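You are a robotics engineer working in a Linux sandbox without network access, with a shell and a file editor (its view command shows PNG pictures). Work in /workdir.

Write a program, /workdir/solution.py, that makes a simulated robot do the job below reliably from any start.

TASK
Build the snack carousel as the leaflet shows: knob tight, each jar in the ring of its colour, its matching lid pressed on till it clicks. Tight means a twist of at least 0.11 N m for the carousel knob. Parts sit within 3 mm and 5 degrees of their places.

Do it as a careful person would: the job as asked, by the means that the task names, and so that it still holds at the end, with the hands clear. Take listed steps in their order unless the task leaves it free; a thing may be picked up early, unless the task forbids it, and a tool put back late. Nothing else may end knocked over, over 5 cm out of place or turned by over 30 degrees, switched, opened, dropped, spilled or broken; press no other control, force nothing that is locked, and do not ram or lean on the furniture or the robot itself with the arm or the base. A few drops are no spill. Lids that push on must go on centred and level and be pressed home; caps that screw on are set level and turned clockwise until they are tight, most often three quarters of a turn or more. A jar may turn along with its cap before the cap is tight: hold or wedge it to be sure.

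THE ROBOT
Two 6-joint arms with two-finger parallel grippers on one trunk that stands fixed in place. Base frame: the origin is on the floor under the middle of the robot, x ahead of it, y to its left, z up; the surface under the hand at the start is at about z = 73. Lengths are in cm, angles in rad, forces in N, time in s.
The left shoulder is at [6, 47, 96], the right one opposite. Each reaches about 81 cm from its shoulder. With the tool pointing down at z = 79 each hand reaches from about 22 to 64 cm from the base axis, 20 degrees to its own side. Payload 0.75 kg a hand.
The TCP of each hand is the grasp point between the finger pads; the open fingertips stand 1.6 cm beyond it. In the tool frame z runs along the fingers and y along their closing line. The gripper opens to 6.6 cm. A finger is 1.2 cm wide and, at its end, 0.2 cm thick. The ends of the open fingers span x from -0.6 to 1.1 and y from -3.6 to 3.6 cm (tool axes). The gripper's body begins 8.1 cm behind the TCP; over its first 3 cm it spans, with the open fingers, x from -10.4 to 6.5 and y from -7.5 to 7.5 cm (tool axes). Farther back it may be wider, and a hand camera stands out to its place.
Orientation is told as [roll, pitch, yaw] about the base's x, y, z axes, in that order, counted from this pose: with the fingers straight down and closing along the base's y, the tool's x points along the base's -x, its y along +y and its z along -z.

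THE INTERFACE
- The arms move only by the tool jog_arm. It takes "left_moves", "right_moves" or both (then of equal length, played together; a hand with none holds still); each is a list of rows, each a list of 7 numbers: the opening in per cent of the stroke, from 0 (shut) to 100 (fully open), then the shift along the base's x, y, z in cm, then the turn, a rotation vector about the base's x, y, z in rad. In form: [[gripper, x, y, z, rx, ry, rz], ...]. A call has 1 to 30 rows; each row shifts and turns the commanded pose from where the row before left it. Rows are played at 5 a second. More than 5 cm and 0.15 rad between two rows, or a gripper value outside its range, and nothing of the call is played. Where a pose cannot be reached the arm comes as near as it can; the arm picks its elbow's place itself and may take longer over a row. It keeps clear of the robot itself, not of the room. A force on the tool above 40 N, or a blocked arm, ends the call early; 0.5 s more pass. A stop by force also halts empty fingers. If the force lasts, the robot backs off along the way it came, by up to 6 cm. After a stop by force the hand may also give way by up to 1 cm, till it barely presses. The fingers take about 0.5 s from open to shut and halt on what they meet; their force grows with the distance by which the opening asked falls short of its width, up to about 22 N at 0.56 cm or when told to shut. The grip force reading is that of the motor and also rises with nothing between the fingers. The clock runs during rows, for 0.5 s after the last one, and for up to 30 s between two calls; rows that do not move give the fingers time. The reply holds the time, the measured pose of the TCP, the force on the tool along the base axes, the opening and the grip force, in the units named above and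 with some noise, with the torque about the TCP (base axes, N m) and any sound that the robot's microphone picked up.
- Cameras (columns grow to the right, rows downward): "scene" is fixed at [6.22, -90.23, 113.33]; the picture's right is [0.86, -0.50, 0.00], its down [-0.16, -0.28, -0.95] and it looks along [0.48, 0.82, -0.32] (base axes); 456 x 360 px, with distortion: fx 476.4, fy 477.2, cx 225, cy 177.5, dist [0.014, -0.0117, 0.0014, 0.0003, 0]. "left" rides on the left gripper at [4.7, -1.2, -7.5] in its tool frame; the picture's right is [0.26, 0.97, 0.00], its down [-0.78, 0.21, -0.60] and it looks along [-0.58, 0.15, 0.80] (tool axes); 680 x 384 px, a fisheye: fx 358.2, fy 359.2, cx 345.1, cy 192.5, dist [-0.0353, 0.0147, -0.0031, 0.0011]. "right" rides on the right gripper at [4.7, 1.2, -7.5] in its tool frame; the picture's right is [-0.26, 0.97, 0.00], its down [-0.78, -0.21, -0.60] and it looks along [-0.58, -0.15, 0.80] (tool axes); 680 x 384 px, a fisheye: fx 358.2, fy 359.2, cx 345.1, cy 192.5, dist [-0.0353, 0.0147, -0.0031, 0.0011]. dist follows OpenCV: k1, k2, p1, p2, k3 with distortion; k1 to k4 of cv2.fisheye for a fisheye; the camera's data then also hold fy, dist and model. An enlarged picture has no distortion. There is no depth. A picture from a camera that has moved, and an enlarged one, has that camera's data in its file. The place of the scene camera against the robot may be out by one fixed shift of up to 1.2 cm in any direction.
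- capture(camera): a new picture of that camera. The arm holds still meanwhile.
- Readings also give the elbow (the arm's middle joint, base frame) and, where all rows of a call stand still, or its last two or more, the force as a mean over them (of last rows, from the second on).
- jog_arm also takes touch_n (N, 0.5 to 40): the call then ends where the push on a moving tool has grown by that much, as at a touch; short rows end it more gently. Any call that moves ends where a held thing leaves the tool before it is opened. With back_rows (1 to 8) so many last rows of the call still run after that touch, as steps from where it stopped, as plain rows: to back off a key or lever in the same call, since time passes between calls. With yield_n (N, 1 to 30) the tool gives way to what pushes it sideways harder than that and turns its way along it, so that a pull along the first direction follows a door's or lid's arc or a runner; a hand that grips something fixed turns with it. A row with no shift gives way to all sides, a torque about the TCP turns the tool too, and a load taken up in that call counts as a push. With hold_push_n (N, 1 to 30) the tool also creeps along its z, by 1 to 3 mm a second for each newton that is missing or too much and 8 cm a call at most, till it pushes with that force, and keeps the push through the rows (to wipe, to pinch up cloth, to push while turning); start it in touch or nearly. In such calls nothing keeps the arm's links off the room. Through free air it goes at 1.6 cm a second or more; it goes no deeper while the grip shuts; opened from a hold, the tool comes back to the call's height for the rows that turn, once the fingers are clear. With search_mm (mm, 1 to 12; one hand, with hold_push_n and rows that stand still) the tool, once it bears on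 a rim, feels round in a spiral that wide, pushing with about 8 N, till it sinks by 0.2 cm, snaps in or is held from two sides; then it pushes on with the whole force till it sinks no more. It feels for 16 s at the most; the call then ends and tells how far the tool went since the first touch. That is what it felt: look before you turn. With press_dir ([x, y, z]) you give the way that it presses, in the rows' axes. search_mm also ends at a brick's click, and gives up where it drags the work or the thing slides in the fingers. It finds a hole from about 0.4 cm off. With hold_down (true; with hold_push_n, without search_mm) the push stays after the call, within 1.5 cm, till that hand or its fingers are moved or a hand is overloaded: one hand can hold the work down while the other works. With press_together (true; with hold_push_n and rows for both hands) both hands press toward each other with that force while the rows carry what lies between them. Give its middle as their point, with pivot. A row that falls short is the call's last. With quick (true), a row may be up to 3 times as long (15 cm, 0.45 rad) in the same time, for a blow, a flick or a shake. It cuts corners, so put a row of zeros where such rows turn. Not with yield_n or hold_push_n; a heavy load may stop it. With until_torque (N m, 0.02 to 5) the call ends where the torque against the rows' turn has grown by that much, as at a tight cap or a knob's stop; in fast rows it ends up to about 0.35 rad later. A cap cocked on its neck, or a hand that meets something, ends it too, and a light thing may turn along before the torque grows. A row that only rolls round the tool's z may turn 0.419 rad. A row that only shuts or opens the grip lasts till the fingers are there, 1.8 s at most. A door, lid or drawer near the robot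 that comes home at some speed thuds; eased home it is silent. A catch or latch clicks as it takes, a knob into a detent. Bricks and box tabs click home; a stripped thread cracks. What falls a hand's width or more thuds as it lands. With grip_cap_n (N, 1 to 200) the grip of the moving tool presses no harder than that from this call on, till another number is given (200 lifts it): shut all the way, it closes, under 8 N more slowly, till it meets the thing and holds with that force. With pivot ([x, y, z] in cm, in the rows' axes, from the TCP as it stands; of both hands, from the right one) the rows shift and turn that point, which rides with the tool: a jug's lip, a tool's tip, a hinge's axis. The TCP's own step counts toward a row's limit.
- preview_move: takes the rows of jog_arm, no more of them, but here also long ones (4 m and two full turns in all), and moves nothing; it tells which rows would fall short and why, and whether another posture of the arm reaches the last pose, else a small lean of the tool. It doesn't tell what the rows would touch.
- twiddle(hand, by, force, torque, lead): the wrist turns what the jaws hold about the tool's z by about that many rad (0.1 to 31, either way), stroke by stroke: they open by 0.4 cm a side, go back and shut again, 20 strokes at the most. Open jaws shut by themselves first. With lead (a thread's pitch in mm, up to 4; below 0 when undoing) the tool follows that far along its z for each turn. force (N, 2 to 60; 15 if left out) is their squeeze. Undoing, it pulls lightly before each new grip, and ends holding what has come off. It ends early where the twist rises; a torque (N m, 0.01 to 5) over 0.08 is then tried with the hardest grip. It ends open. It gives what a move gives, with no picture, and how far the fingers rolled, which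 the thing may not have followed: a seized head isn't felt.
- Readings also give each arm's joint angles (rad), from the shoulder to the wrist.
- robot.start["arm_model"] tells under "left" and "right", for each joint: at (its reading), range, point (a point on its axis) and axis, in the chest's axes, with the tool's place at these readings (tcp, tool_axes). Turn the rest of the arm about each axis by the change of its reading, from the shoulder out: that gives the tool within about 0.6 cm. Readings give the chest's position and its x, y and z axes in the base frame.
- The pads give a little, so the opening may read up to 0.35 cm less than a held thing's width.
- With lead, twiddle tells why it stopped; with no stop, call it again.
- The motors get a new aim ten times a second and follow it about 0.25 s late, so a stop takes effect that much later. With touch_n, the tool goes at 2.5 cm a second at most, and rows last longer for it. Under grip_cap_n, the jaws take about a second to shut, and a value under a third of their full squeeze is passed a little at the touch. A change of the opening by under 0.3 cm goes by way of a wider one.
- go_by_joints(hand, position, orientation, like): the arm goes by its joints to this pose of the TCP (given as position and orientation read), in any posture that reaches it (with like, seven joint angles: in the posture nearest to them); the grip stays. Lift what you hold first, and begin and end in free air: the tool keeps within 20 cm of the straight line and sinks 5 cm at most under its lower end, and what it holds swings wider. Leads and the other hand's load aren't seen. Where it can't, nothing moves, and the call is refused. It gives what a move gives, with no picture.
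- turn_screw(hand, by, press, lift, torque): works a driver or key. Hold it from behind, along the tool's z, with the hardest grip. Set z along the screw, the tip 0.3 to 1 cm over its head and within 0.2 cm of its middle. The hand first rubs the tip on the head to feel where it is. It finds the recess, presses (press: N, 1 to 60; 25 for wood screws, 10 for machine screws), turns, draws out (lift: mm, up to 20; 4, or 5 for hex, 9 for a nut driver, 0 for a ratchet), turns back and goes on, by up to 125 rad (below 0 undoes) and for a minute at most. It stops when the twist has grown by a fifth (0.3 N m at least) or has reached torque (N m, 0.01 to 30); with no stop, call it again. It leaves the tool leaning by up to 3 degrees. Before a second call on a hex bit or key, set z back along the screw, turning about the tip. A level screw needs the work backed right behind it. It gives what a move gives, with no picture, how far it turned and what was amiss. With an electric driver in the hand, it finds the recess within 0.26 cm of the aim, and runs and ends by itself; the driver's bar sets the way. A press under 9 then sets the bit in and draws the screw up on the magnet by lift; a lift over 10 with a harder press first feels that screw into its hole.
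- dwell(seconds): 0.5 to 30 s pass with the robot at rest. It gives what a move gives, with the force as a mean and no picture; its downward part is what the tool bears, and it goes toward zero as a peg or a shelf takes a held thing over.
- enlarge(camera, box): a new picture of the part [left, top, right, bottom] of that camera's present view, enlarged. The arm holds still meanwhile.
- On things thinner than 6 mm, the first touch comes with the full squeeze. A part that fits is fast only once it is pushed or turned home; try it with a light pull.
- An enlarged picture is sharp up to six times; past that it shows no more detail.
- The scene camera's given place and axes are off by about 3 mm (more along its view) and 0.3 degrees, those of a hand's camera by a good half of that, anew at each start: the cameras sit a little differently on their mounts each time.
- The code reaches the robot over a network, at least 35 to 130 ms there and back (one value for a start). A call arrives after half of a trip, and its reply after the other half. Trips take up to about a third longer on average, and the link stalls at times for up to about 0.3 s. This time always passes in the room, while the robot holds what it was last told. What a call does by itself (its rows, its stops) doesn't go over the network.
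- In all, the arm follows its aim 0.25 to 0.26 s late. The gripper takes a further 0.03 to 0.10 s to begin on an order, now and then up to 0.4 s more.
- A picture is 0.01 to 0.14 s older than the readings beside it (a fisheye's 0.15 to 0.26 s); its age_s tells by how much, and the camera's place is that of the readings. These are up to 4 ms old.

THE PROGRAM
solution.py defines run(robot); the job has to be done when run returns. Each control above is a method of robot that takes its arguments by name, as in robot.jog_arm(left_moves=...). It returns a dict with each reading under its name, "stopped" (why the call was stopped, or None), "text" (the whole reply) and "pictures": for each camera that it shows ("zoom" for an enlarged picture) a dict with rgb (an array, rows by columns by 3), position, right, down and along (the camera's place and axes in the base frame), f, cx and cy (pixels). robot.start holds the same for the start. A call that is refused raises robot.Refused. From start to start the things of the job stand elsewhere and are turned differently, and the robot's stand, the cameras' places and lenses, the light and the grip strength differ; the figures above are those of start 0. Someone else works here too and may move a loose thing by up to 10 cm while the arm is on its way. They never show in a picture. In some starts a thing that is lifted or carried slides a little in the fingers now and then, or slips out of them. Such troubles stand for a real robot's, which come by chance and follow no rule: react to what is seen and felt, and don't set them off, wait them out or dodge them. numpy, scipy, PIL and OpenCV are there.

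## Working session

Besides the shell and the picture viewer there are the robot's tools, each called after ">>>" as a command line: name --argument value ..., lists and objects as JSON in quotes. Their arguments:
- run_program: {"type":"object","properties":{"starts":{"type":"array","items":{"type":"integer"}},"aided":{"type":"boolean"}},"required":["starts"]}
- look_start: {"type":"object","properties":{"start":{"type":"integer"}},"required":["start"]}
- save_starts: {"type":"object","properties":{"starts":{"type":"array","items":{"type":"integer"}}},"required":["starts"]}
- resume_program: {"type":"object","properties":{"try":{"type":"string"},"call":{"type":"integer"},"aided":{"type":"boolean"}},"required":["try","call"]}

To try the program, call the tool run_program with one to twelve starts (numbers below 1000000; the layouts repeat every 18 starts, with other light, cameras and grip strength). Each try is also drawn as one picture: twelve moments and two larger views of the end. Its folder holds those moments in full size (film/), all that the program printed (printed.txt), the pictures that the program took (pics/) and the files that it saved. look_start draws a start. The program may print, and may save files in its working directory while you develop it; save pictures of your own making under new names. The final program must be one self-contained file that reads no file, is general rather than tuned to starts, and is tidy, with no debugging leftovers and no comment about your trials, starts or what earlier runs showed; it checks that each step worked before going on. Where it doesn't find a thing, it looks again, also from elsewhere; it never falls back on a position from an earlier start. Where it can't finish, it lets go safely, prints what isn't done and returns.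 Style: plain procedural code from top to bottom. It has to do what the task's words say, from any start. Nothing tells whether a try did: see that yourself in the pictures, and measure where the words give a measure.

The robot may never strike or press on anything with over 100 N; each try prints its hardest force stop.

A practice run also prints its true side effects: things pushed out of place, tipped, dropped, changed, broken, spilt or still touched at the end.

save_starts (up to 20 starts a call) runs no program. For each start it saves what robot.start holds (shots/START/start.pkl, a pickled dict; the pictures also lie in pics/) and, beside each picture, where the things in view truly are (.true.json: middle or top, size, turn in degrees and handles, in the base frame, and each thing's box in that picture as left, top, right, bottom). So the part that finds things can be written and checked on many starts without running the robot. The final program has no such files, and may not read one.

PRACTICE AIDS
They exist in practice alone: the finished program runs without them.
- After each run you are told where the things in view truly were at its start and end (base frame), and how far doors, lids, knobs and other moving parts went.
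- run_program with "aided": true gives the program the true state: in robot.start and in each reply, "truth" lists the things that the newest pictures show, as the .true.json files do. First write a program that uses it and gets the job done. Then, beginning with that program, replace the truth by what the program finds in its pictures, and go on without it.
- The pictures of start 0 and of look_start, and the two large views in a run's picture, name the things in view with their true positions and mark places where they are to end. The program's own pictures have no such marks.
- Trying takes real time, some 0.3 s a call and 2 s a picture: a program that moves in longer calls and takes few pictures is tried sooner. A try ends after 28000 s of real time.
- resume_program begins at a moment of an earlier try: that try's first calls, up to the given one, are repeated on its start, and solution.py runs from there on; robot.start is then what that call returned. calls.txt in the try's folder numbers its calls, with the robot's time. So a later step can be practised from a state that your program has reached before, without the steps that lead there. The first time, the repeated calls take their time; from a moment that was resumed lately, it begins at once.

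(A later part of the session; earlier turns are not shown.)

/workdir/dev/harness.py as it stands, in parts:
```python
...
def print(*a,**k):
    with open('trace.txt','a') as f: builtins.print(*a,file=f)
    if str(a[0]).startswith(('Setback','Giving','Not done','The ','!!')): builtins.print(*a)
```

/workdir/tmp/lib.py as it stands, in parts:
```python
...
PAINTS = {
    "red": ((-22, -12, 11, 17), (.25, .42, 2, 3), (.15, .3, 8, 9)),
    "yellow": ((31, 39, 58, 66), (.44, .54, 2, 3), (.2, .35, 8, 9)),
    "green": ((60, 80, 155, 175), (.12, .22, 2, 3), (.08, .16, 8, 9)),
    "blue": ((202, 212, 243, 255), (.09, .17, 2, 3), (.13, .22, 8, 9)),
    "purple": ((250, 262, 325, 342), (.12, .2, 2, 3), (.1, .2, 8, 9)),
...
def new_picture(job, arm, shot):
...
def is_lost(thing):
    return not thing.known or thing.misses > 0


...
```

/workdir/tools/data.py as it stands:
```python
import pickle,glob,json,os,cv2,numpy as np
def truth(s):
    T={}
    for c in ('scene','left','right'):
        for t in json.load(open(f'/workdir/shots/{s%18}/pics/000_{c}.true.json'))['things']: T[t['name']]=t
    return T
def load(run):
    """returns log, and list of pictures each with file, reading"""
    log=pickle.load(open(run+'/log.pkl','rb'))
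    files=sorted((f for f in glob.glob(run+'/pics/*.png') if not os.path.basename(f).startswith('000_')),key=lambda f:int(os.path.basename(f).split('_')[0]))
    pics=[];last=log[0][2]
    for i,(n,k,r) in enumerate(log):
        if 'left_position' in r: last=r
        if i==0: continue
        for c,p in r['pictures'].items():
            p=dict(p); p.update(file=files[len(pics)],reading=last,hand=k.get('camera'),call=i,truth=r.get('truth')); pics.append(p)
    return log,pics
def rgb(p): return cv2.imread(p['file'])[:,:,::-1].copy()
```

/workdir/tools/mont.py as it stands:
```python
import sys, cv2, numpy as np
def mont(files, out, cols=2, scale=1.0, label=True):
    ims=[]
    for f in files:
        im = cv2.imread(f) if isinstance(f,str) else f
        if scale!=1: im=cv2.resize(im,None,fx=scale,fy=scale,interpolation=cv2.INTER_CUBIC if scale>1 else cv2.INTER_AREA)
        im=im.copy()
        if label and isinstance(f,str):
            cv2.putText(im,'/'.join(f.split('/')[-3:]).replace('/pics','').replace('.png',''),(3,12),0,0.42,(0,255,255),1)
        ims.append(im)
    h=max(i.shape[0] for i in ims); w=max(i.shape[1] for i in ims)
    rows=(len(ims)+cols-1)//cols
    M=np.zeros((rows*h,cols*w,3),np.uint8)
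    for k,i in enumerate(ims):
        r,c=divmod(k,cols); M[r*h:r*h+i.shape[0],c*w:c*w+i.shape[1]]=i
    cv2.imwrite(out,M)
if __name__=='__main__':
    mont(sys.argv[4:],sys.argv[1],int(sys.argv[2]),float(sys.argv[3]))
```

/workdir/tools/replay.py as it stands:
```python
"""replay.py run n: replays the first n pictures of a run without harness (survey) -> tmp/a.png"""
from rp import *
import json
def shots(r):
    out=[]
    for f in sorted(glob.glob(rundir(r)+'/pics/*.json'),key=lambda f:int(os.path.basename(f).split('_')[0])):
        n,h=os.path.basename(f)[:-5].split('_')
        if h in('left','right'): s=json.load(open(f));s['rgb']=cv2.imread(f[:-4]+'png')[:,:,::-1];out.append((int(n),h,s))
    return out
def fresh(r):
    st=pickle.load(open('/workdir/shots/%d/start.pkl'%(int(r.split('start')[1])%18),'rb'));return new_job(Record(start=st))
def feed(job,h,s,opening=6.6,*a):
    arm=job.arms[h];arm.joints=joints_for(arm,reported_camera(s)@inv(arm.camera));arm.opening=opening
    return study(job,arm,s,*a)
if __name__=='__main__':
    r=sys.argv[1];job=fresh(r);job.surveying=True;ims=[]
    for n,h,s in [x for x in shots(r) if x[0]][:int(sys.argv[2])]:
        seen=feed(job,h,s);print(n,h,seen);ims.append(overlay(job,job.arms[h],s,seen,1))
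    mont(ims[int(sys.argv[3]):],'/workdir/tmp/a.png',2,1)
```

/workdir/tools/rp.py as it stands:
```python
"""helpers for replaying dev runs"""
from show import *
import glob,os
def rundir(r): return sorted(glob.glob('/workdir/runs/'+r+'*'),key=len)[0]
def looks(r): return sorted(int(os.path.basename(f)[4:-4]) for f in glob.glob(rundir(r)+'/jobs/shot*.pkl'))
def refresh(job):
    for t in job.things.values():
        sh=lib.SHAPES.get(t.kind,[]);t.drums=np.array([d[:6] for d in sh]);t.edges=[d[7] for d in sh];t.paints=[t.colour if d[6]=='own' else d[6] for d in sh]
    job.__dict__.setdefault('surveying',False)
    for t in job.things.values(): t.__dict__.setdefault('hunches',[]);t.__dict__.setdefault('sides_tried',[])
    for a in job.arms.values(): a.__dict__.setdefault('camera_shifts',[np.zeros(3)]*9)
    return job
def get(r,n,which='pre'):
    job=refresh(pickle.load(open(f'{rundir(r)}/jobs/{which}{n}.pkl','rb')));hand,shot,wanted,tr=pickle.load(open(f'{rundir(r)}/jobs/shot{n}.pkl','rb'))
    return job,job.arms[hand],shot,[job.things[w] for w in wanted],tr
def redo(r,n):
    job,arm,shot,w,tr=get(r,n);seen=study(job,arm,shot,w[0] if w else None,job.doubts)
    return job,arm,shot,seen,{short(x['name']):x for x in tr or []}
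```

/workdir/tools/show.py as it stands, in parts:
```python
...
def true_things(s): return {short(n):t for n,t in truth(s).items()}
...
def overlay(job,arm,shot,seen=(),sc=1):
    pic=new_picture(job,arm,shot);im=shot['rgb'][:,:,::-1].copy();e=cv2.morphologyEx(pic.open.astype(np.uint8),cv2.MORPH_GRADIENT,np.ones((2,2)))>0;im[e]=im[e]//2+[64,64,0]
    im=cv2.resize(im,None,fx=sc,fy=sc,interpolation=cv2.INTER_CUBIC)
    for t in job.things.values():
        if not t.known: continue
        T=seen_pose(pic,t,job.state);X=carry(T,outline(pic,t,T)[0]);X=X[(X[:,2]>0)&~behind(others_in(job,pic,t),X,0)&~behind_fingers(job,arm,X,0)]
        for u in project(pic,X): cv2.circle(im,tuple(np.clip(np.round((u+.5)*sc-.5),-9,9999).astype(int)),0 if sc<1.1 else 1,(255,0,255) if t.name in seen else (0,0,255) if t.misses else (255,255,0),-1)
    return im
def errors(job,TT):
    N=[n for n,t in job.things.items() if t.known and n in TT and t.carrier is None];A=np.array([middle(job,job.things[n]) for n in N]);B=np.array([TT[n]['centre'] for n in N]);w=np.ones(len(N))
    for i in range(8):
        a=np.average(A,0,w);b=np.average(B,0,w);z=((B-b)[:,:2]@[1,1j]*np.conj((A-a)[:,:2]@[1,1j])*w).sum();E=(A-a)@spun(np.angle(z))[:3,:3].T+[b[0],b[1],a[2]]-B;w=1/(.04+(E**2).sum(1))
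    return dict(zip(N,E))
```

View /workdir/tmp/a.png

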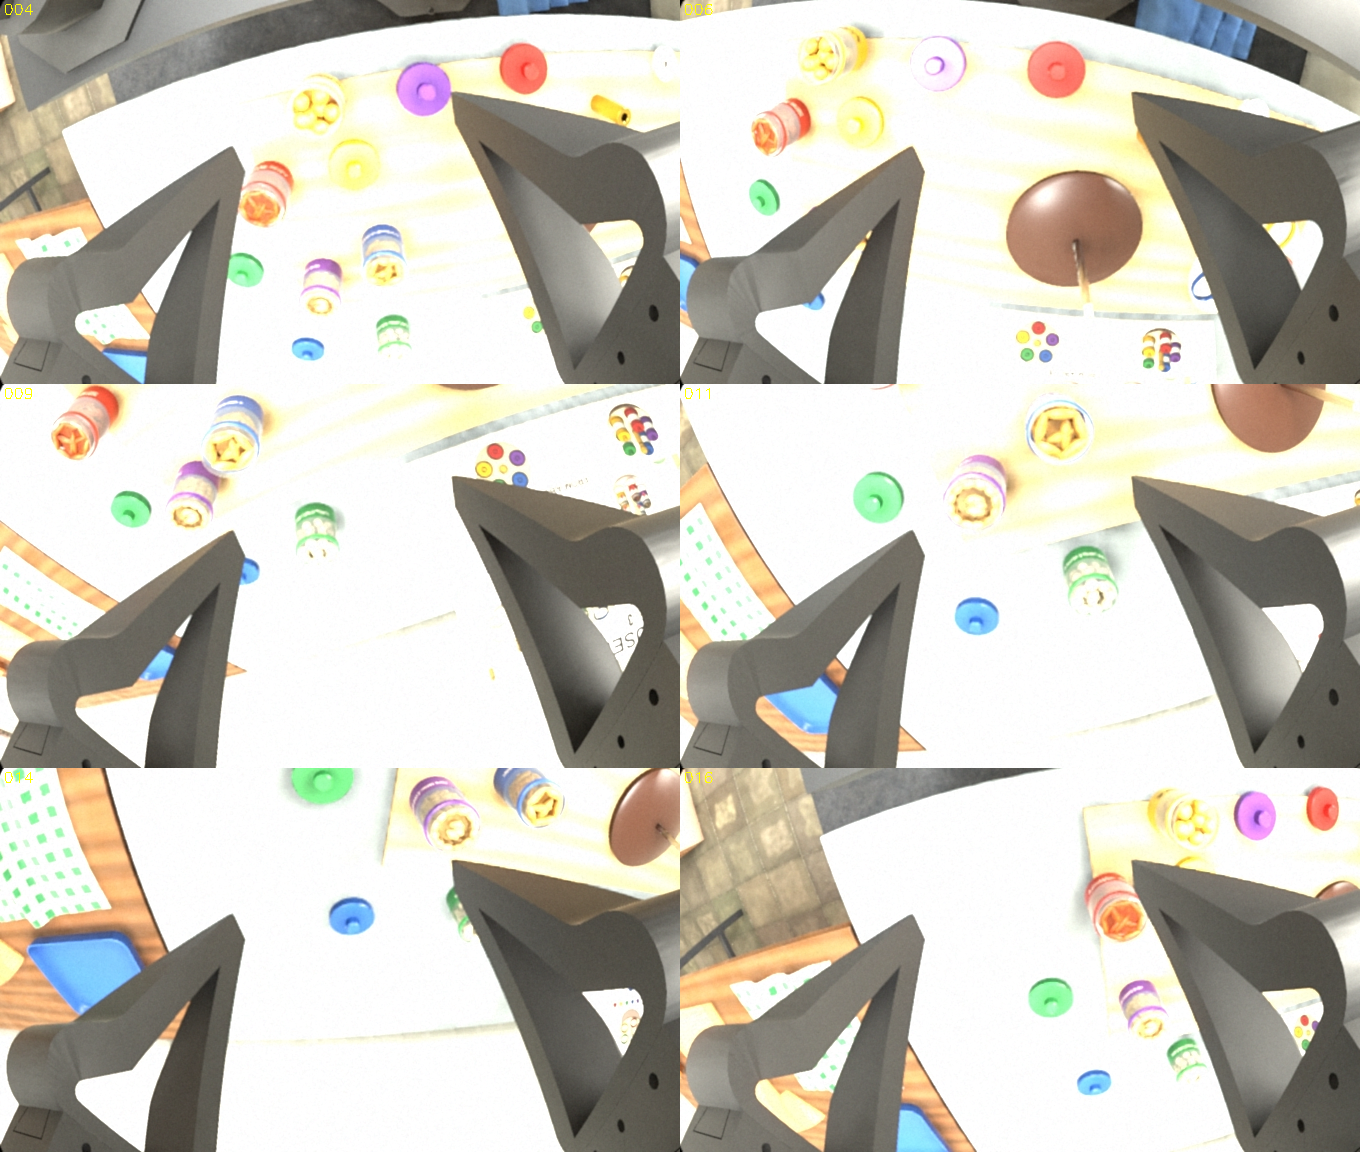

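```bash
cd /workdir && cat > tools/expo.py <<'E'
import glob,os,cv2,numpy as np,re,sys
rows={}
for d in glob.glob('/workdir/runs/*start*')+glob.glob('/workdir/shots/*'):
    s=int(re.findall(r'(\d+)$',d)[0])
    if s in rows: continue
    r=[]
    for h in('left','right'):
        f=sorted(glob.glob(f'{d}/pics/000_{h}.png'))
        if not f: break
        im=cv2.imread(f[0]);r+=[im.mean(),(im.max(2)>245).mean(),np.percentile(im.max(2),90)]
    if len(r)==6: rows[s]=r
print(len(rows))
for s,r in sorted(rows.items(),key=lambda x:-max(x[1][1],x[1][4]))[:int(sys.argv[1])]: print(s,np.round(r,2))
print('dark')
for s,r in sorted(rows.items(),key=lambda x:min(x[1][2],x[1][5]))[:6]: print(s,np.round(r,2))
E
python3 tools/expo.py 12; python3 tools/mont.py tmp/a.png 3 .7 runs/042_start2008/pics/000_{left,right,scene}.png runs/042_start2008/pics/0{19,21,27}_left.png
```

```text
92
2008 [1.3393e+02 5.0000e-02 2.3900e+02 1.9723e+02 6.1000e-01 2.5500e+02]
10 [142.19   0.3  255.   112.86   0.   191.  ]
25 [1.3075e+02 3.0000e-02 2.3000e+02 1.5817e+02 2.9000e-01 2.5500e+02]
103 [1.4632e+02 2.4000e-01 2.5500e+02 1.5777e+02 2.3000e-01 2.5500e+02]
1000 [1.2129e+02 0.0000e+00 2.1800e+02 1.5852e+02 2.4000e-01 2.5500e+02]
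17 [1.3928e+02 2.3000e-01 2.5500e+02 1.3713e+02 1.6000e-01 2.5300e+02]
1001 [1.3951e+02 2.2000e-01 2.5500e+02 1.4194e+02 8.0000e-02 2.4400e+02]
16 [1.1990e+02 3.0000e-02 2.3400e+02 1.4733e+02 2.1000e-01 2.5500e+02]
57 [1.0987e+02 0.0000e+00 2.0400e+02 1.4688e+02 2.1000e-01 2.5400e+02]
34 [1.2052e+02 2.0000e-02 2.2900e+02 1.4746e+02 2.0000e-01 2.5500e+02]
70426 [1.4363e+02 1.9000e-01 2.5500e+02 1.4934e+02 1.3000e-01 2.4900e+02]
2 [1.1697e+02 0.0000e+00 2.1600e+02 1.4971e+02 1.9000e-01 2.5500e+02]
dark
115 [ 94.28   0.   175.   121.16   0.   211.  ]
20001 [113.16   0.   211.    94.86   0.   181.  ]
1014 [1.3664e+02 1.5000e-01 2.5000e+02 9.1740e+01 0.0000e+00 1.8200e+02]
19 [ 92.62   0.   183.   107.39   0.   208.  ]
1013 [1.0054e+02 0.0000e+00 1.8600e+02 1.2320e+02 1.0000e-02 2.2600e+02]
1017 [113.45   0.   224.   113.27   0.   186.  ]
```

View /workdir/tmp/a.png

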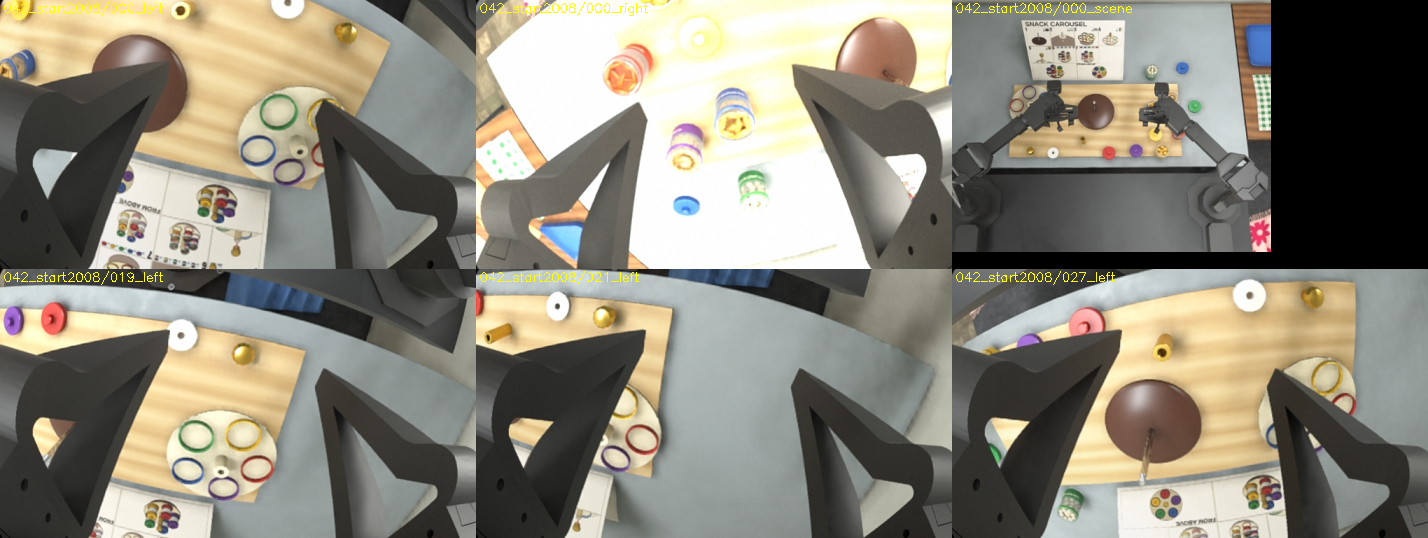

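>>> save_starts --starts '[5000,5001,5002,5003,5004,5005,5006,5007,5008,5009,5010,5011,5012,5013,5014,5015,5016,5017,5018,5019]'

```text
shots/5000: start.pkl, pics/000_scene.true.json, pics/000_right.true.json, pics/000_left.true.json
shots/5001: start.pkl, pics/000_scene.true.json, pics/000_right.true.json, pics/000_left.true.json
shots/5002: start.pkl, pics/000_scene.true.json, pics/000_right.true.json, pics/000_left.true.json
shots/5003: start.pkl, pics/000_scene.true.json, pics/000_right.true.json, pics/000_left.true.json
shots/5004: start.pkl, pics/000_scene.true.json, pics/000_right.true.json, pics/000_left.true.json
shots/5005: start.pkl, pics/000_scene.true.json, pics/000_right.true.json, pics/000_left.true.json
shots/5006: start.pkl, pics/000_scene.true.json, pics/000_right.true.json, pics/000_left.true.json
shots/5007: start.pkl, pics/000_scene.true.json, pics/000_right.true.json, pics/000_left.true.json
shots/5008: start.pkl, pics/000_scene.true.json, pics/000_right.true.json, pics/000_left.true.json
shots/5009: start.pkl, pics/000_scene.true.json, pics/000_right.true.json, pics/000_left.true.json
shots/5010: start.pkl, pics/000_scene.true.json, pics/000_right.true.json, pics/000_left.true.json
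shots/5011: start.pkl, pics/000_scene.true.json, pics/000_right.true.json, pics/000_left.true.json
shots/5012: start.pkl, pics/000_scene.true.json, pics/000_right.true.json, pics/000_left.true.json
shots/5013: start.pkl, pics/000_scene.true.json, pics/000_right.true.json, pics/000_left.true.json
shots/5014: start.pkl, pics/000_scene.true.json, pics/000_right.true.json, pics/000_left.true.json
shots/5015: start.pkl, pics/000_scene.true.json, pics/000_right.true.json, pics/000_left.true.json
shots/5016: start.pkl, pics/000_scene.true.json, pics/000_right.true.json, pics/000_left.true.json
shots/5017: start.pkl, pics/000_scene.true.json, pics/000_right.true.json, pics/000_left.true.json
shots/5018: start.pkl, pics/000_scene.true.json, pics/000_right.true.json, pics/000_left.true.json
shots/5019: start.pkl, pics/000_scene.true.json, pics/000_right.true.json, pics/000_left.true.json
```

```bash
cd /workdir; python3 tools/expo.py 4
```

```text
112
2008 [1.3393e+02 5.0000e-02 2.3900e+02 1.9723e+02 6.1000e-01 2.5500e+02]
10 [142.19   0.3  255.   112.86   0.   191.  ]
25 [1.3075e+02 3.0000e-02 2.3000e+02 1.5817e+02 2.9000e-01 2.5500e+02]
5002 [109.01   0.   208.   149.71   0.28 255.  ]
dark
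5015 [1.2588e+02 3.0000e-02 2.3300e+02 7.7670e+01 0.0000e+00 1.4700e+02]
115 [ 94.28   0.   175.   121.16   0.   211.  ]
20001 [113.16   0.   211.    94.86   0.   181.  ]
1014 [1.3664e+02 1.5000e-01 2.5000e+02 9.1740e+01 0.0000e+00 1.8200e+02]
19 [ 92.62   0.   183.   107.39   0.   208.  ]
1013 [1.0054e+02 0.0000e+00 1.8600e+02 1.2320e+02 1.0000e-02 2.2600e+02]
```

>>> save_starts --starts '[5020,5021,5022,5023,5024,5025,5026,5027,5028,5029,5030,5031,5032,5033,5034,5035,5036,5037,5038,5039]'

```text
shots/5020: start.pkl, pics/000_scene.true.json, pics/000_right.true.json, pics/000_left.true.json
shots/5021: start.pkl, pics/000_scene.true.json, pics/000_right.true.json, pics/000_left.true.json
shots/5022: start.pkl, pics/000_scene.true.json, pics/000_right.true.json, pics/000_left.true.json
shots/5023: start.pkl, pics/000_scene.true.json, pics/000_right.true.json, pics/000_left.true.json
shots/5024: start.pkl, pics/000_scene.true.json, pics/000_right.true.json, pics/000_left.true.json
shots/5025: start.pkl, pics/000_scene.true.json, pics/000_right.true.json, pics/000_left.true.json
shots/5026: start.pkl, pics/000_scene.true.json, pics/000_right.true.json, pics/000_left.true.json
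shots/5027: start.pkl, pics/000_scene.true.json, pics/000_right.true.json, pics/000_left.true.json
shots/5028: start.pkl, pics/000_scene.true.json, pics/000_right.true.json, pics/000_left.true.json
shots/5029: start.pkl, pics/000_scene.true.json, pics/000_right.true.json, pics/000_left.true.json
shots/5030: start.pkl, pics/000_scene.true.json, pics/000_right.true.json, pics/000_left.true.json
shots/5031: start.pkl, pics/000_scene.true.json, pics/000_right.true.json, pics/000_left.true.json
shots/5032: start.pkl, pics/000_scene.true.json, pics/000_right.true.json, pics/000_left.true.json
shots/5033: start.pkl, pics/000_scene.true.json, pics/000_right.true.json, pics/000_left.true.json
shots/5034: start.pkl, pics/000_scene.true.json, pics/000_right.true.json, pics/000_left.true.json
shots/5035: start.pkl, pics/000_scene.true.json, pics/000_right.true.json, pics/000_left.true.json
shots/5036: start.pkl, pics/000_scene.true.json, pics/000_right.true.json, pics/000_left.true.json
shots/5037: start.pkl, pics/000_scene.true.json, pics/000_right.true.json, pics/000_left.true.json
shots/5038: start.pkl, pics/000_scene.true.json, pics/000_right.true.json, pics/000_left.true.json
shots/5039: start.pkl, pics/000_scene.true.json, pics/000_right.true.json, pics/000_left.true.json
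```

>>> save_starts --starts '[5040,5041,5042,5043,5044,5045,5046,5047,5048,5049,5050,5051,5052,5053,5054,5055,5056,5057,5058,5059]'

```text
shots/5040: start.pkl, pics/000_scene.true.json, pics/000_right.true.json, pics/000_left.true.json
shots/5041: start.pkl, pics/000_scene.true.json, pics/000_right.true.json, pics/000_left.true.json
shots/5042: start.pkl, pics/000_scene.true.json, pics/000_right.true.json, pics/000_left.true.json
shots/5043: start.pkl, pics/000_scene.true.json, pics/000_right.true.json, pics/000_left.true.json
shots/5044: start.pkl, pics/000_scene.true.json, pics/000_right.true.json, pics/000_left.true.json
shots/5045: start.pkl, pics/000_scene.true.json, pics/000_right.true.json, pics/000_left.true.json
shots/5046: start.pkl, pics/000_scene.true.json, pics/000_right.true.json, pics/000_left.true.json
shots/5047: start.pkl, pics/000_scene.true.json, pics/000_right.true.json, pics/000_left.true.json
shots/5048: start.pkl, pics/000_scene.true.json, pics/000_right.true.json, pics/000_left.true.json
shots/5049: start.pkl, pics/000_scene.true.json, pics/000_right.true.json, pics/000_left.true.json
shots/5050: start.pkl, pics/000_scene.true.json, pics/000_right.true.json, pics/000_left.true.json
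shots/5051: start.pkl, pics/000_scene.true.json, pics/000_right.true.json, pics/000_left.true.json
shots/5052: start.pkl, pics/000_scene.true.json, pics/000_right.true.json, pics/000_left.true.json
shots/5053: start.pkl, pics/000_scene.true.json, pics/000_right.true.json, pics/000_left.true.json
shots/5054: start.pkl, pics/000_scene.true.json, pics/000_right.true.json, pics/000_left.true.json
shots/5055: start.pkl, pics/000_scene.true.json, pics/000_right.true.json, pics/000_left.true.json
shots/5056: start.pkl, pics/000_scene.true.json, pics/000_right.true.json, pics/000_left.true.json
shots/5057: start.pkl, pics/000_scene.true.json, pics/000_right.true.json, pics/000_left.true.json
shots/5058: start.pkl, pics/000_scene.true.json, pics/000_right.true.json, pics/000_left.true.json
shots/5059: start.pkl, pics/000_scene.true.json, pics/000_right.true.json, pics/000_left.true.json
```

>>> save_starts --starts '[5060,5061,5062,5063,5064,5065,5066,5067,5068,5069,5070,5071,5072,5073,5074,5075,5076,5077,5078,5079]'

```text
shots/5060: start.pkl, pics/000_scene.true.json, pics/000_right.true.json, pics/000_left.true.json
shots/5061: start.pkl, pics/000_scene.true.json, pics/000_right.true.json, pics/000_left.true.json
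shots/5062: start.pkl, pics/000_scene.true.json, pics/000_right.true.json, pics/000_left.true.json
shots/5063: start.pkl, pics/000_scene.true.json, pics/000_right.true.json, pics/000_left.true.json
shots/5064: start.pkl, pics/000_scene.true.json, pics/000_right.true.json, pics/000_left.true.json
shots/5065: start.pkl, pics/000_scene.true.json, pics/000_right.true.json, pics/000_left.true.json
shots/5066: start.pkl, pics/000_scene.true.json, pics/000_right.true.json, pics/000_left.true.json
shots/5067: start.pkl, pics/000_scene.true.json, pics/000_right.true.json, pics/000_left.true.json
shots/5068: start.pkl, pics/000_scene.true.json, pics/000_right.true.json, pics/000_left.true.json
shots/5069: start.pkl, pics/000_scene.true.json, pics/000_right.true.json, pics/000_left.true.json
shots/5070: start.pkl, pics/000_scene.true.json, pics/000_right.true.json, pics/000_left.true.json
shots/5071: start.pkl, pics/000_scene.true.json, pics/000_right.true.json, pics/000_left.true.json
shots/5072: start.pkl, pics/000_scene.true.json, pics/000_right.true.json, pics/000_left.true.json
shots/5073: start.pkl, pics/000_scene.true.json, pics/000_right.true.json, pics/000_left.true.json
shots/5074: start.pkl, pics/000_scene.true.json, pics/000_right.true.json, pics/000_left.true.json
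shots/5075: start.pkl, pics/000_scene.true.json, pics/000_right.true.json, pics/000_left.true.json
shots/5076: start.pkl, pics/000_scene.true.json, pics/000_right.true.json, pics/000_left.true.json
shots/5077: start.pkl, pics/000_scene.true.json, pics/000_right.true.json, pics/000_left.true.json
shots/5078: start.pkl, pics/000_scene.true.json, pics/000_right.true.json, pics/000_left.true.json
shots/5079: start.pkl, pics/000_scene.true.json, pics/000_right.true.json, pics/000_left.true.json
```

>>> save_starts --starts '[5080,5081,5082,5083,5084,5085,5086,5087,5088,5089,5090,5091,5092,5093,5094,5095,5096,5097,5098,5099]'

```text
shots/5080: start.pkl, pics/000_scene.true.json, pics/000_right.true.json, pics/000_left.true.json
shots/5081: start.pkl, pics/000_scene.true.json, pics/000_right.true.json, pics/000_left.true.json
shots/5082: start.pkl, pics/000_scene.true.json, pics/000_right.true.json, pics/000_left.true.json
shots/5083: start.pkl, pics/000_scene.true.json, pics/000_right.true.json, pics/000_left.true.json
shots/5084: start.pkl, pics/000_scene.true.json, pics/000_right.true.json, pics/000_left.true.json
shots/5085: start.pkl, pics/000_scene.true.json, pics/000_right.true.json, pics/000_left.true.json
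shots/5086: start.pkl, pics/000_scene.true.json, pics/000_right.true.json, pics/000_left.true.json
shots/5087: start.pkl, pics/000_scene.true.json, pics/000_right.true.json, pics/000_left.true.json
shots/5088: start.pkl, pics/000_scene.true.json, pics/000_right.true.json, pics/000_left.true.json
shots/5089: start.pkl, pics/000_scene.true.json, pics/000_right.true.json, pics/000_left.true.json
shots/5090: start.pkl, pics/000_scene.true.json, pics/000_right.true.json, pics/000_left.true.json
shots/5091: start.pkl, pics/000_scene.true.json, pics/000_right.true.json, pics/000_left.true.json
shots/5092: start.pkl, pics/000_scene.true.json, pics/000_right.true.json, pics/000_left.true.json
shots/5093: start.pkl, pics/000_scene.true.json, pics/000_right.true.json, pics/000_left.true.json
shots/5094: start.pkl, pics/000_scene.true.json, pics/000_right.true.json, pics/000_left.true.json
shots/5095: start.pkl, pics/000_scene.true.json, pics/000_right.true.json, pics/000_left.true.json
shots/5096: start.pkl, pics/000_scene.true.json, pics/000_right.true.json, pics/000_left.true.json
shots/5097: start.pkl, pics/000_scene.true.json, pics/000_right.true.json, pics/000_left.true.json
shots/5098: start.pkl, pics/000_scene.true.json, pics/000_right.true.json, pics/000_left.true.json
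shots/5099: start.pkl, pics/000_scene.true.json, pics/000_right.true.json, pics/000_left.true.json
```

```bash
cd /workdir; sed -i 's/^rows={}/np.set_printoptions(suppress=True);rows={}/' tools/expo.py; python3 tools/expo.py 10
```

```text
192
2008 [133.93   0.05 239.   197.23   0.61 255.  ]
10 [142.19   0.3  255.   112.86   0.   191.  ]
5081 [132.29   0.11 248.   154.54   0.29 255.  ]
5059 [143.73   0.18 255.   153.89   0.29 255.  ]
25 [130.75   0.03 230.   158.17   0.29 255.  ]
5002 [109.01   0.   208.   149.71   0.28 255.  ]
5043 [131.54   0.13 253.   149.75   0.28 255.  ]
5031 [124.8    0.02 224.   167.54   0.28 255.  ]
5072 [146.08   0.26 255.   135.08   0.07 244.  ]
5076 [122.36   0.03 227.   143.38   0.25 255.  ]
dark
5091 [111.41   0.   214.    66.6    0.   133.  ]
5015 [125.88   0.03 233.    77.67   0.   147.  ]
5069 [ 90.7    0.   183.    81.52   0.   162.  ]
5061 [108.18   0.   212.    92.28   0.   173.  ]
115 [ 94.28   0.   175.   121.16   0.   211.  ]
5057 [100.42   0.   196.    94.04   0.   178.  ]
```

```bash
cd /workdir && python3 tools/mont.py tmp/a.png 3 .7 shots/{5091,5015,5069,5031,5081,5059}/pics/000_right.png; cat tools/show.py | head -40; cat tools/survey_test.py | head -40
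```

```text
import sys; sys.path[:0]=['/workdir/tools','/workdir/tmp']
import numpy as np,cv2,pickle,time
import lib; from lib import *
from data import load,rgb,truth
from mont import mont
np.set_printoptions(precision=2,suppress=True,linewidth=220)
def short(n): return n.replace('carousel ','').replace(' snack','').replace('jar lid','lid').replace(' ring','')
def true_things(s): return {short(n):t for n,t in truth(s).items()}
def middle(job,t):
    T=where(job,t);h={'knob':3.3,'lid':2.7,'base':14.2,'board':-.9,'bearing':.9,'turntable':3.9}.get(t.kind) or size_of(t)[1];return T[:3,3]+T[:3,2]*h/2
def overlay(job,arm,shot,seen=(),sc=1):
    pic=new_picture(job,arm,shot);im=shot['rgb'][:,:,::-1].copy();e=cv2.morphologyEx(pic.open.astype(np.uint8),cv2.MORPH_GRADIENT,np.ones((2,2)))>0;im[e]=im[e]//2+[64,64,0]
    im=cv2.resize(im,None,fx=sc,fy=sc,interpolation=cv2.INTER_CUBIC)
    for t in job.things.values():
        if not t.known: continue
        T=seen_pose(pic,t,job.state);X=carry(T,outline(pic,t,T)[0]);X=X[(X[:,2]>0)&~behind(others_in(job,pic,t),X,0)&~behind_fingers(job,arm,X,0)]
        for u in project(pic,X): cv2.circle(im,tuple(np.clip(np.round((u+.5)*sc-.5),-9,9999).astype(int)),0 if sc<1.1 else 1,(255,0,255) if t.name in seen else (0,0,255) if t.misses else (255,255,0),-1)
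    return im
def errors(job,TT):
    N=[n for n,t in job.things.items() if t.known and n in TT and t.carrier is None];A=np.array([middle(job,job.things[n]) for n in N]);B=np.array([TT[n]['centre'] for n in N]);w=np.ones(len(N))
    for i in range(8):
        a=np.average(A,0,w);b=np.average(B,0,w);z=((B-b)[:,:2]@[1,1j]*np.conj((A-a)[:,:2]@[1,1j])*w).sum();E=(A-a)@spun(np.angle(z))[:3,:3].T+[b[0],b[1],a[2]]-B;w=1/(.04+(E**2).sum(1))
    return dict(zip(N,E))
from show import *
import glob
verbose='-v' in sys.argv;C=[]
for run in [a for a in sys.argv[1:] if a[0]!='-']:
    s=int(run.split('start')[1]);log,pics=load(run);TT=true_things(s);job=new_job(Record(start=log[0][2]));ims=[];t0=time.time()
    tg=try_guess
    def spy(job,picture,thing,pose,doubt):
        f=tg(job,picture,thing,pose,doubt)
        if f:
            T=camera_of(picture.arm,job.state)@f.pose;c=T[:3,3]+T[:3,2]*size_of(thing)[1]/2;b=where(job,job.things['board']);c=(inv(b)@np.r_[c,1])[:2]+TT['board']['centre'][:2]
            near=min(TT,key=lambda n:norm(c-TT[n]['centre'][:2]) if n!='board' else 99);d=norm(c-TT[near]['centre'][:2])
            C.append(dict(s=s,i=i,name=thing.name,kind=thing.kind,near=near if d<5 else '-',good=near==thing.name and d<2 and (tilt_of(T)>1)==(TT[near]['tilt']>50),m=f.match.score,e=f.score,even=f.match.evenness,shown=f.match.shown,lying=tilt_of(T)>1,dist=norm(f.pose[:3,3]),worth=f.worth))
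        return f
    lib.try_guess=spy
    for i in ([5,4,3,2,1,0,11,10,8,6] if '010_' in run else list(range(0,26,4))+list(range(43,69,4))):
        p=dict(pics[i],rgb=rgb(pics[i]));arm=job.arms[p['hand']];take_readings(job,p['reading'])
        seen=study(job,arm,p,job.things.values());ims.append(overlay(job,arm,p,seen))
    E=errors(job,TT)
    print(run,'%.0fs'%(time.time()-t0),'unknown',[n for n,t in job.things.items() if not t.known],'median err',np.median(np.abs(list(E.values())),0))
    for n,e in E.items():
        t=job.things[n];tl=tilt_of(where(job,t))/DEGREE
        if verbose or norm(e)>.25 or abs(tl-TT[n]['tilt'])>2.5 or t.misses: print('   ',n,e,'tilt %.0f/%d'%(tl,TT[n]['tilt']),t.sightings,t.misses)
    if verbose:
        for a in job.arms.values(): print(job.state[a.slot[:6]]/DEGREE,job.state[a.slot[6:12]],np.sqrt(np.diag(job.spread))[a.slot[:6]]/DEGREE,np.sqrt(np.diag(job.spread))[a.slot[6:12]])
    mont(ims,f'tmp/s{s}.png',3,.92)
pickle.dump(C,open(f'tmp/cand{s}.pkl','wb'))
```

View /workdir/tmp/a.png

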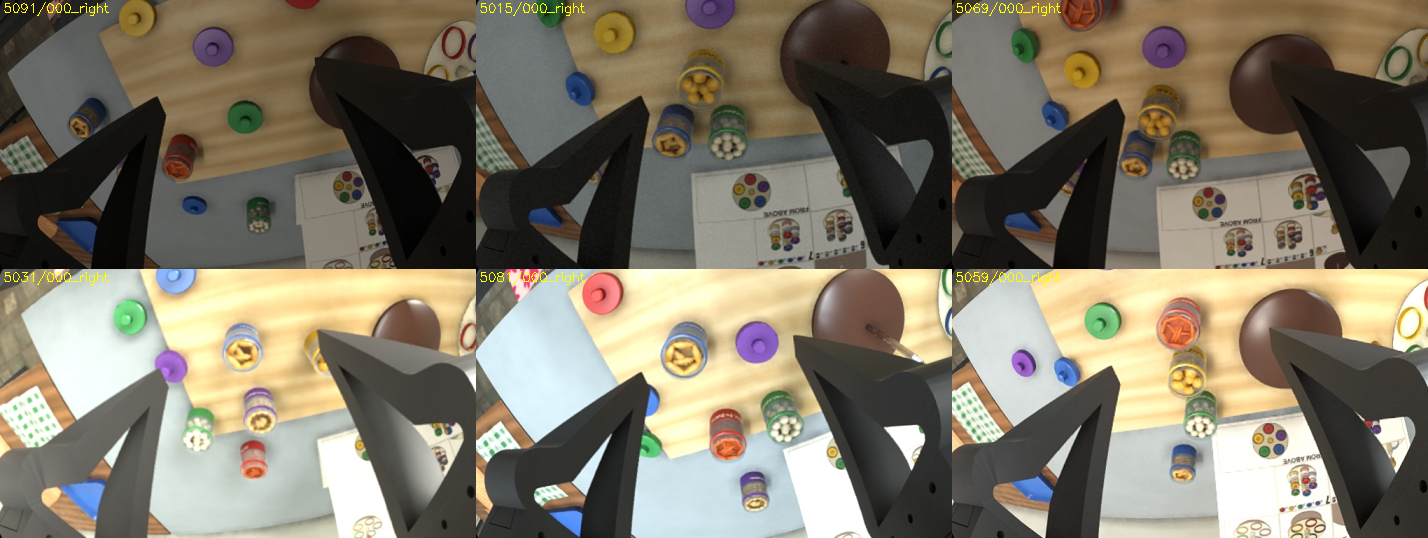

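```bash
cd /workdir/tools && export OMP_NUM_THREADS=1 && cat > over_test.py <<'E'
"""over_test.py run count: replay the survey, show the yellow and wood maps"""
from replay import *
r=sys.argv[1];job=fresh(r);job.surveying=True;ims=[];TT=true_things(int(r.split('start')[1])%18)
_tg=lib.try_guess;LOG=[]
def tg(job,pic,thing,*a):
    f=_tg(job,pic,thing,*a)
    if thing.name=='yellow lid': LOG.append((np.round(thing.hunches[-1][1][:2]).tolist(),round(float(thing.hunches[-1][0]),2),*([round(float(x),2) for x in (f.match.score,f.score,f.match.evenness)] if f else [])))
    return f
lib.try_guess=tg
def some(r,k):
    out=[]
    for f in sorted(glob.glob(rundir(r)+'/pics/*.json'),key=lambda f:int(os.path.basename(f).split('_')[0]))[3:3+k]:
        n,h=os.path.basename(f)[:-5].split('_');s=json.load(open(f));s['rgb']=cv2.imread(f[:-4]+'png')[:,:,::-1];out.append((int(n),h,s))
    return out
for i,(n,h,s) in enumerate(some(r,int(sys.argv[2]))):
    LOG.clear();seen=feed(job,h,s);print(n,h,' '.join(''.join(w[:2] for w in x.split()) for x in seen),'bal',job.arms[h].balance,LOG if '-v' in sys.argv else '')
    if i in (0,1,5):
        p=new_picture(job,job.arms[h],s);names=list(PAINTS)
        ims+=[overlay(job,job.arms[h],s,seen,1),np.uint8(255*np.dstack([p.paints[names.index('wood')],p.paints[1],p.paints[1]]))]
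print('lost',[t.name for t in job.things.values() if is_lost(t)]);E=errors(job,TT);print({n:e.round(1).tolist() for n,e in E.items() if norm(e)>.4})
print({n:round(float(t.worth),2) for n,t in job.things.items()})
mont(ims,'/workdir/tmp/a.png',2,.9)
E
python3 over_test.py 042_start2008 10 -v
```

```text
4 right  bal None []
6 right  bal [1.22 1.37 1.23] []
9 right  bal [1.22 1.37 1.23] []
11 right  bal [1.22 1.37 1.23] []
14 right  bal [1.22 1.37 1.23] []
16 right  bal [1.22 1.37 1.23] []
19 left bo bal [0.91 0.87 0.85] []
21 left  bal [0.91 0.87 0.85] []
24 left bo ba tu bal [0.91 0.87 0.85] [([42.0, 31.0], 0.03)]
27 left bo ba tu grja be kn co bal [0.91 0.87 0.85] [([27.0, 29.0], 0.07, 0.34, 0.15, 0.73), ([42.0, 31.0], 0.02), ([33.0, 4.0], 0.05)]
lost ['red lid', 'yellow lid', 'green lid', 'blue lid', 'purple lid', 'red jar', 'yellow jar', 'blue jar', 'purple jar']
{}
{'board': 0.0, 'base': 0.72, 'turntable': 0.49, 'red lid': 0.0, 'yellow lid': 0.0, 'green lid': 0.0, 'blue lid': 0.0, 'purple lid': 0.0, 'red jar': 0.0, 'yellow jar': 0.0, 'green jar': 0.54, 'blue jar': 0.0, 'purple jar': 0.0, 'bearing': 0.65, 'column': 0.47, 'knob': 0.51}
```

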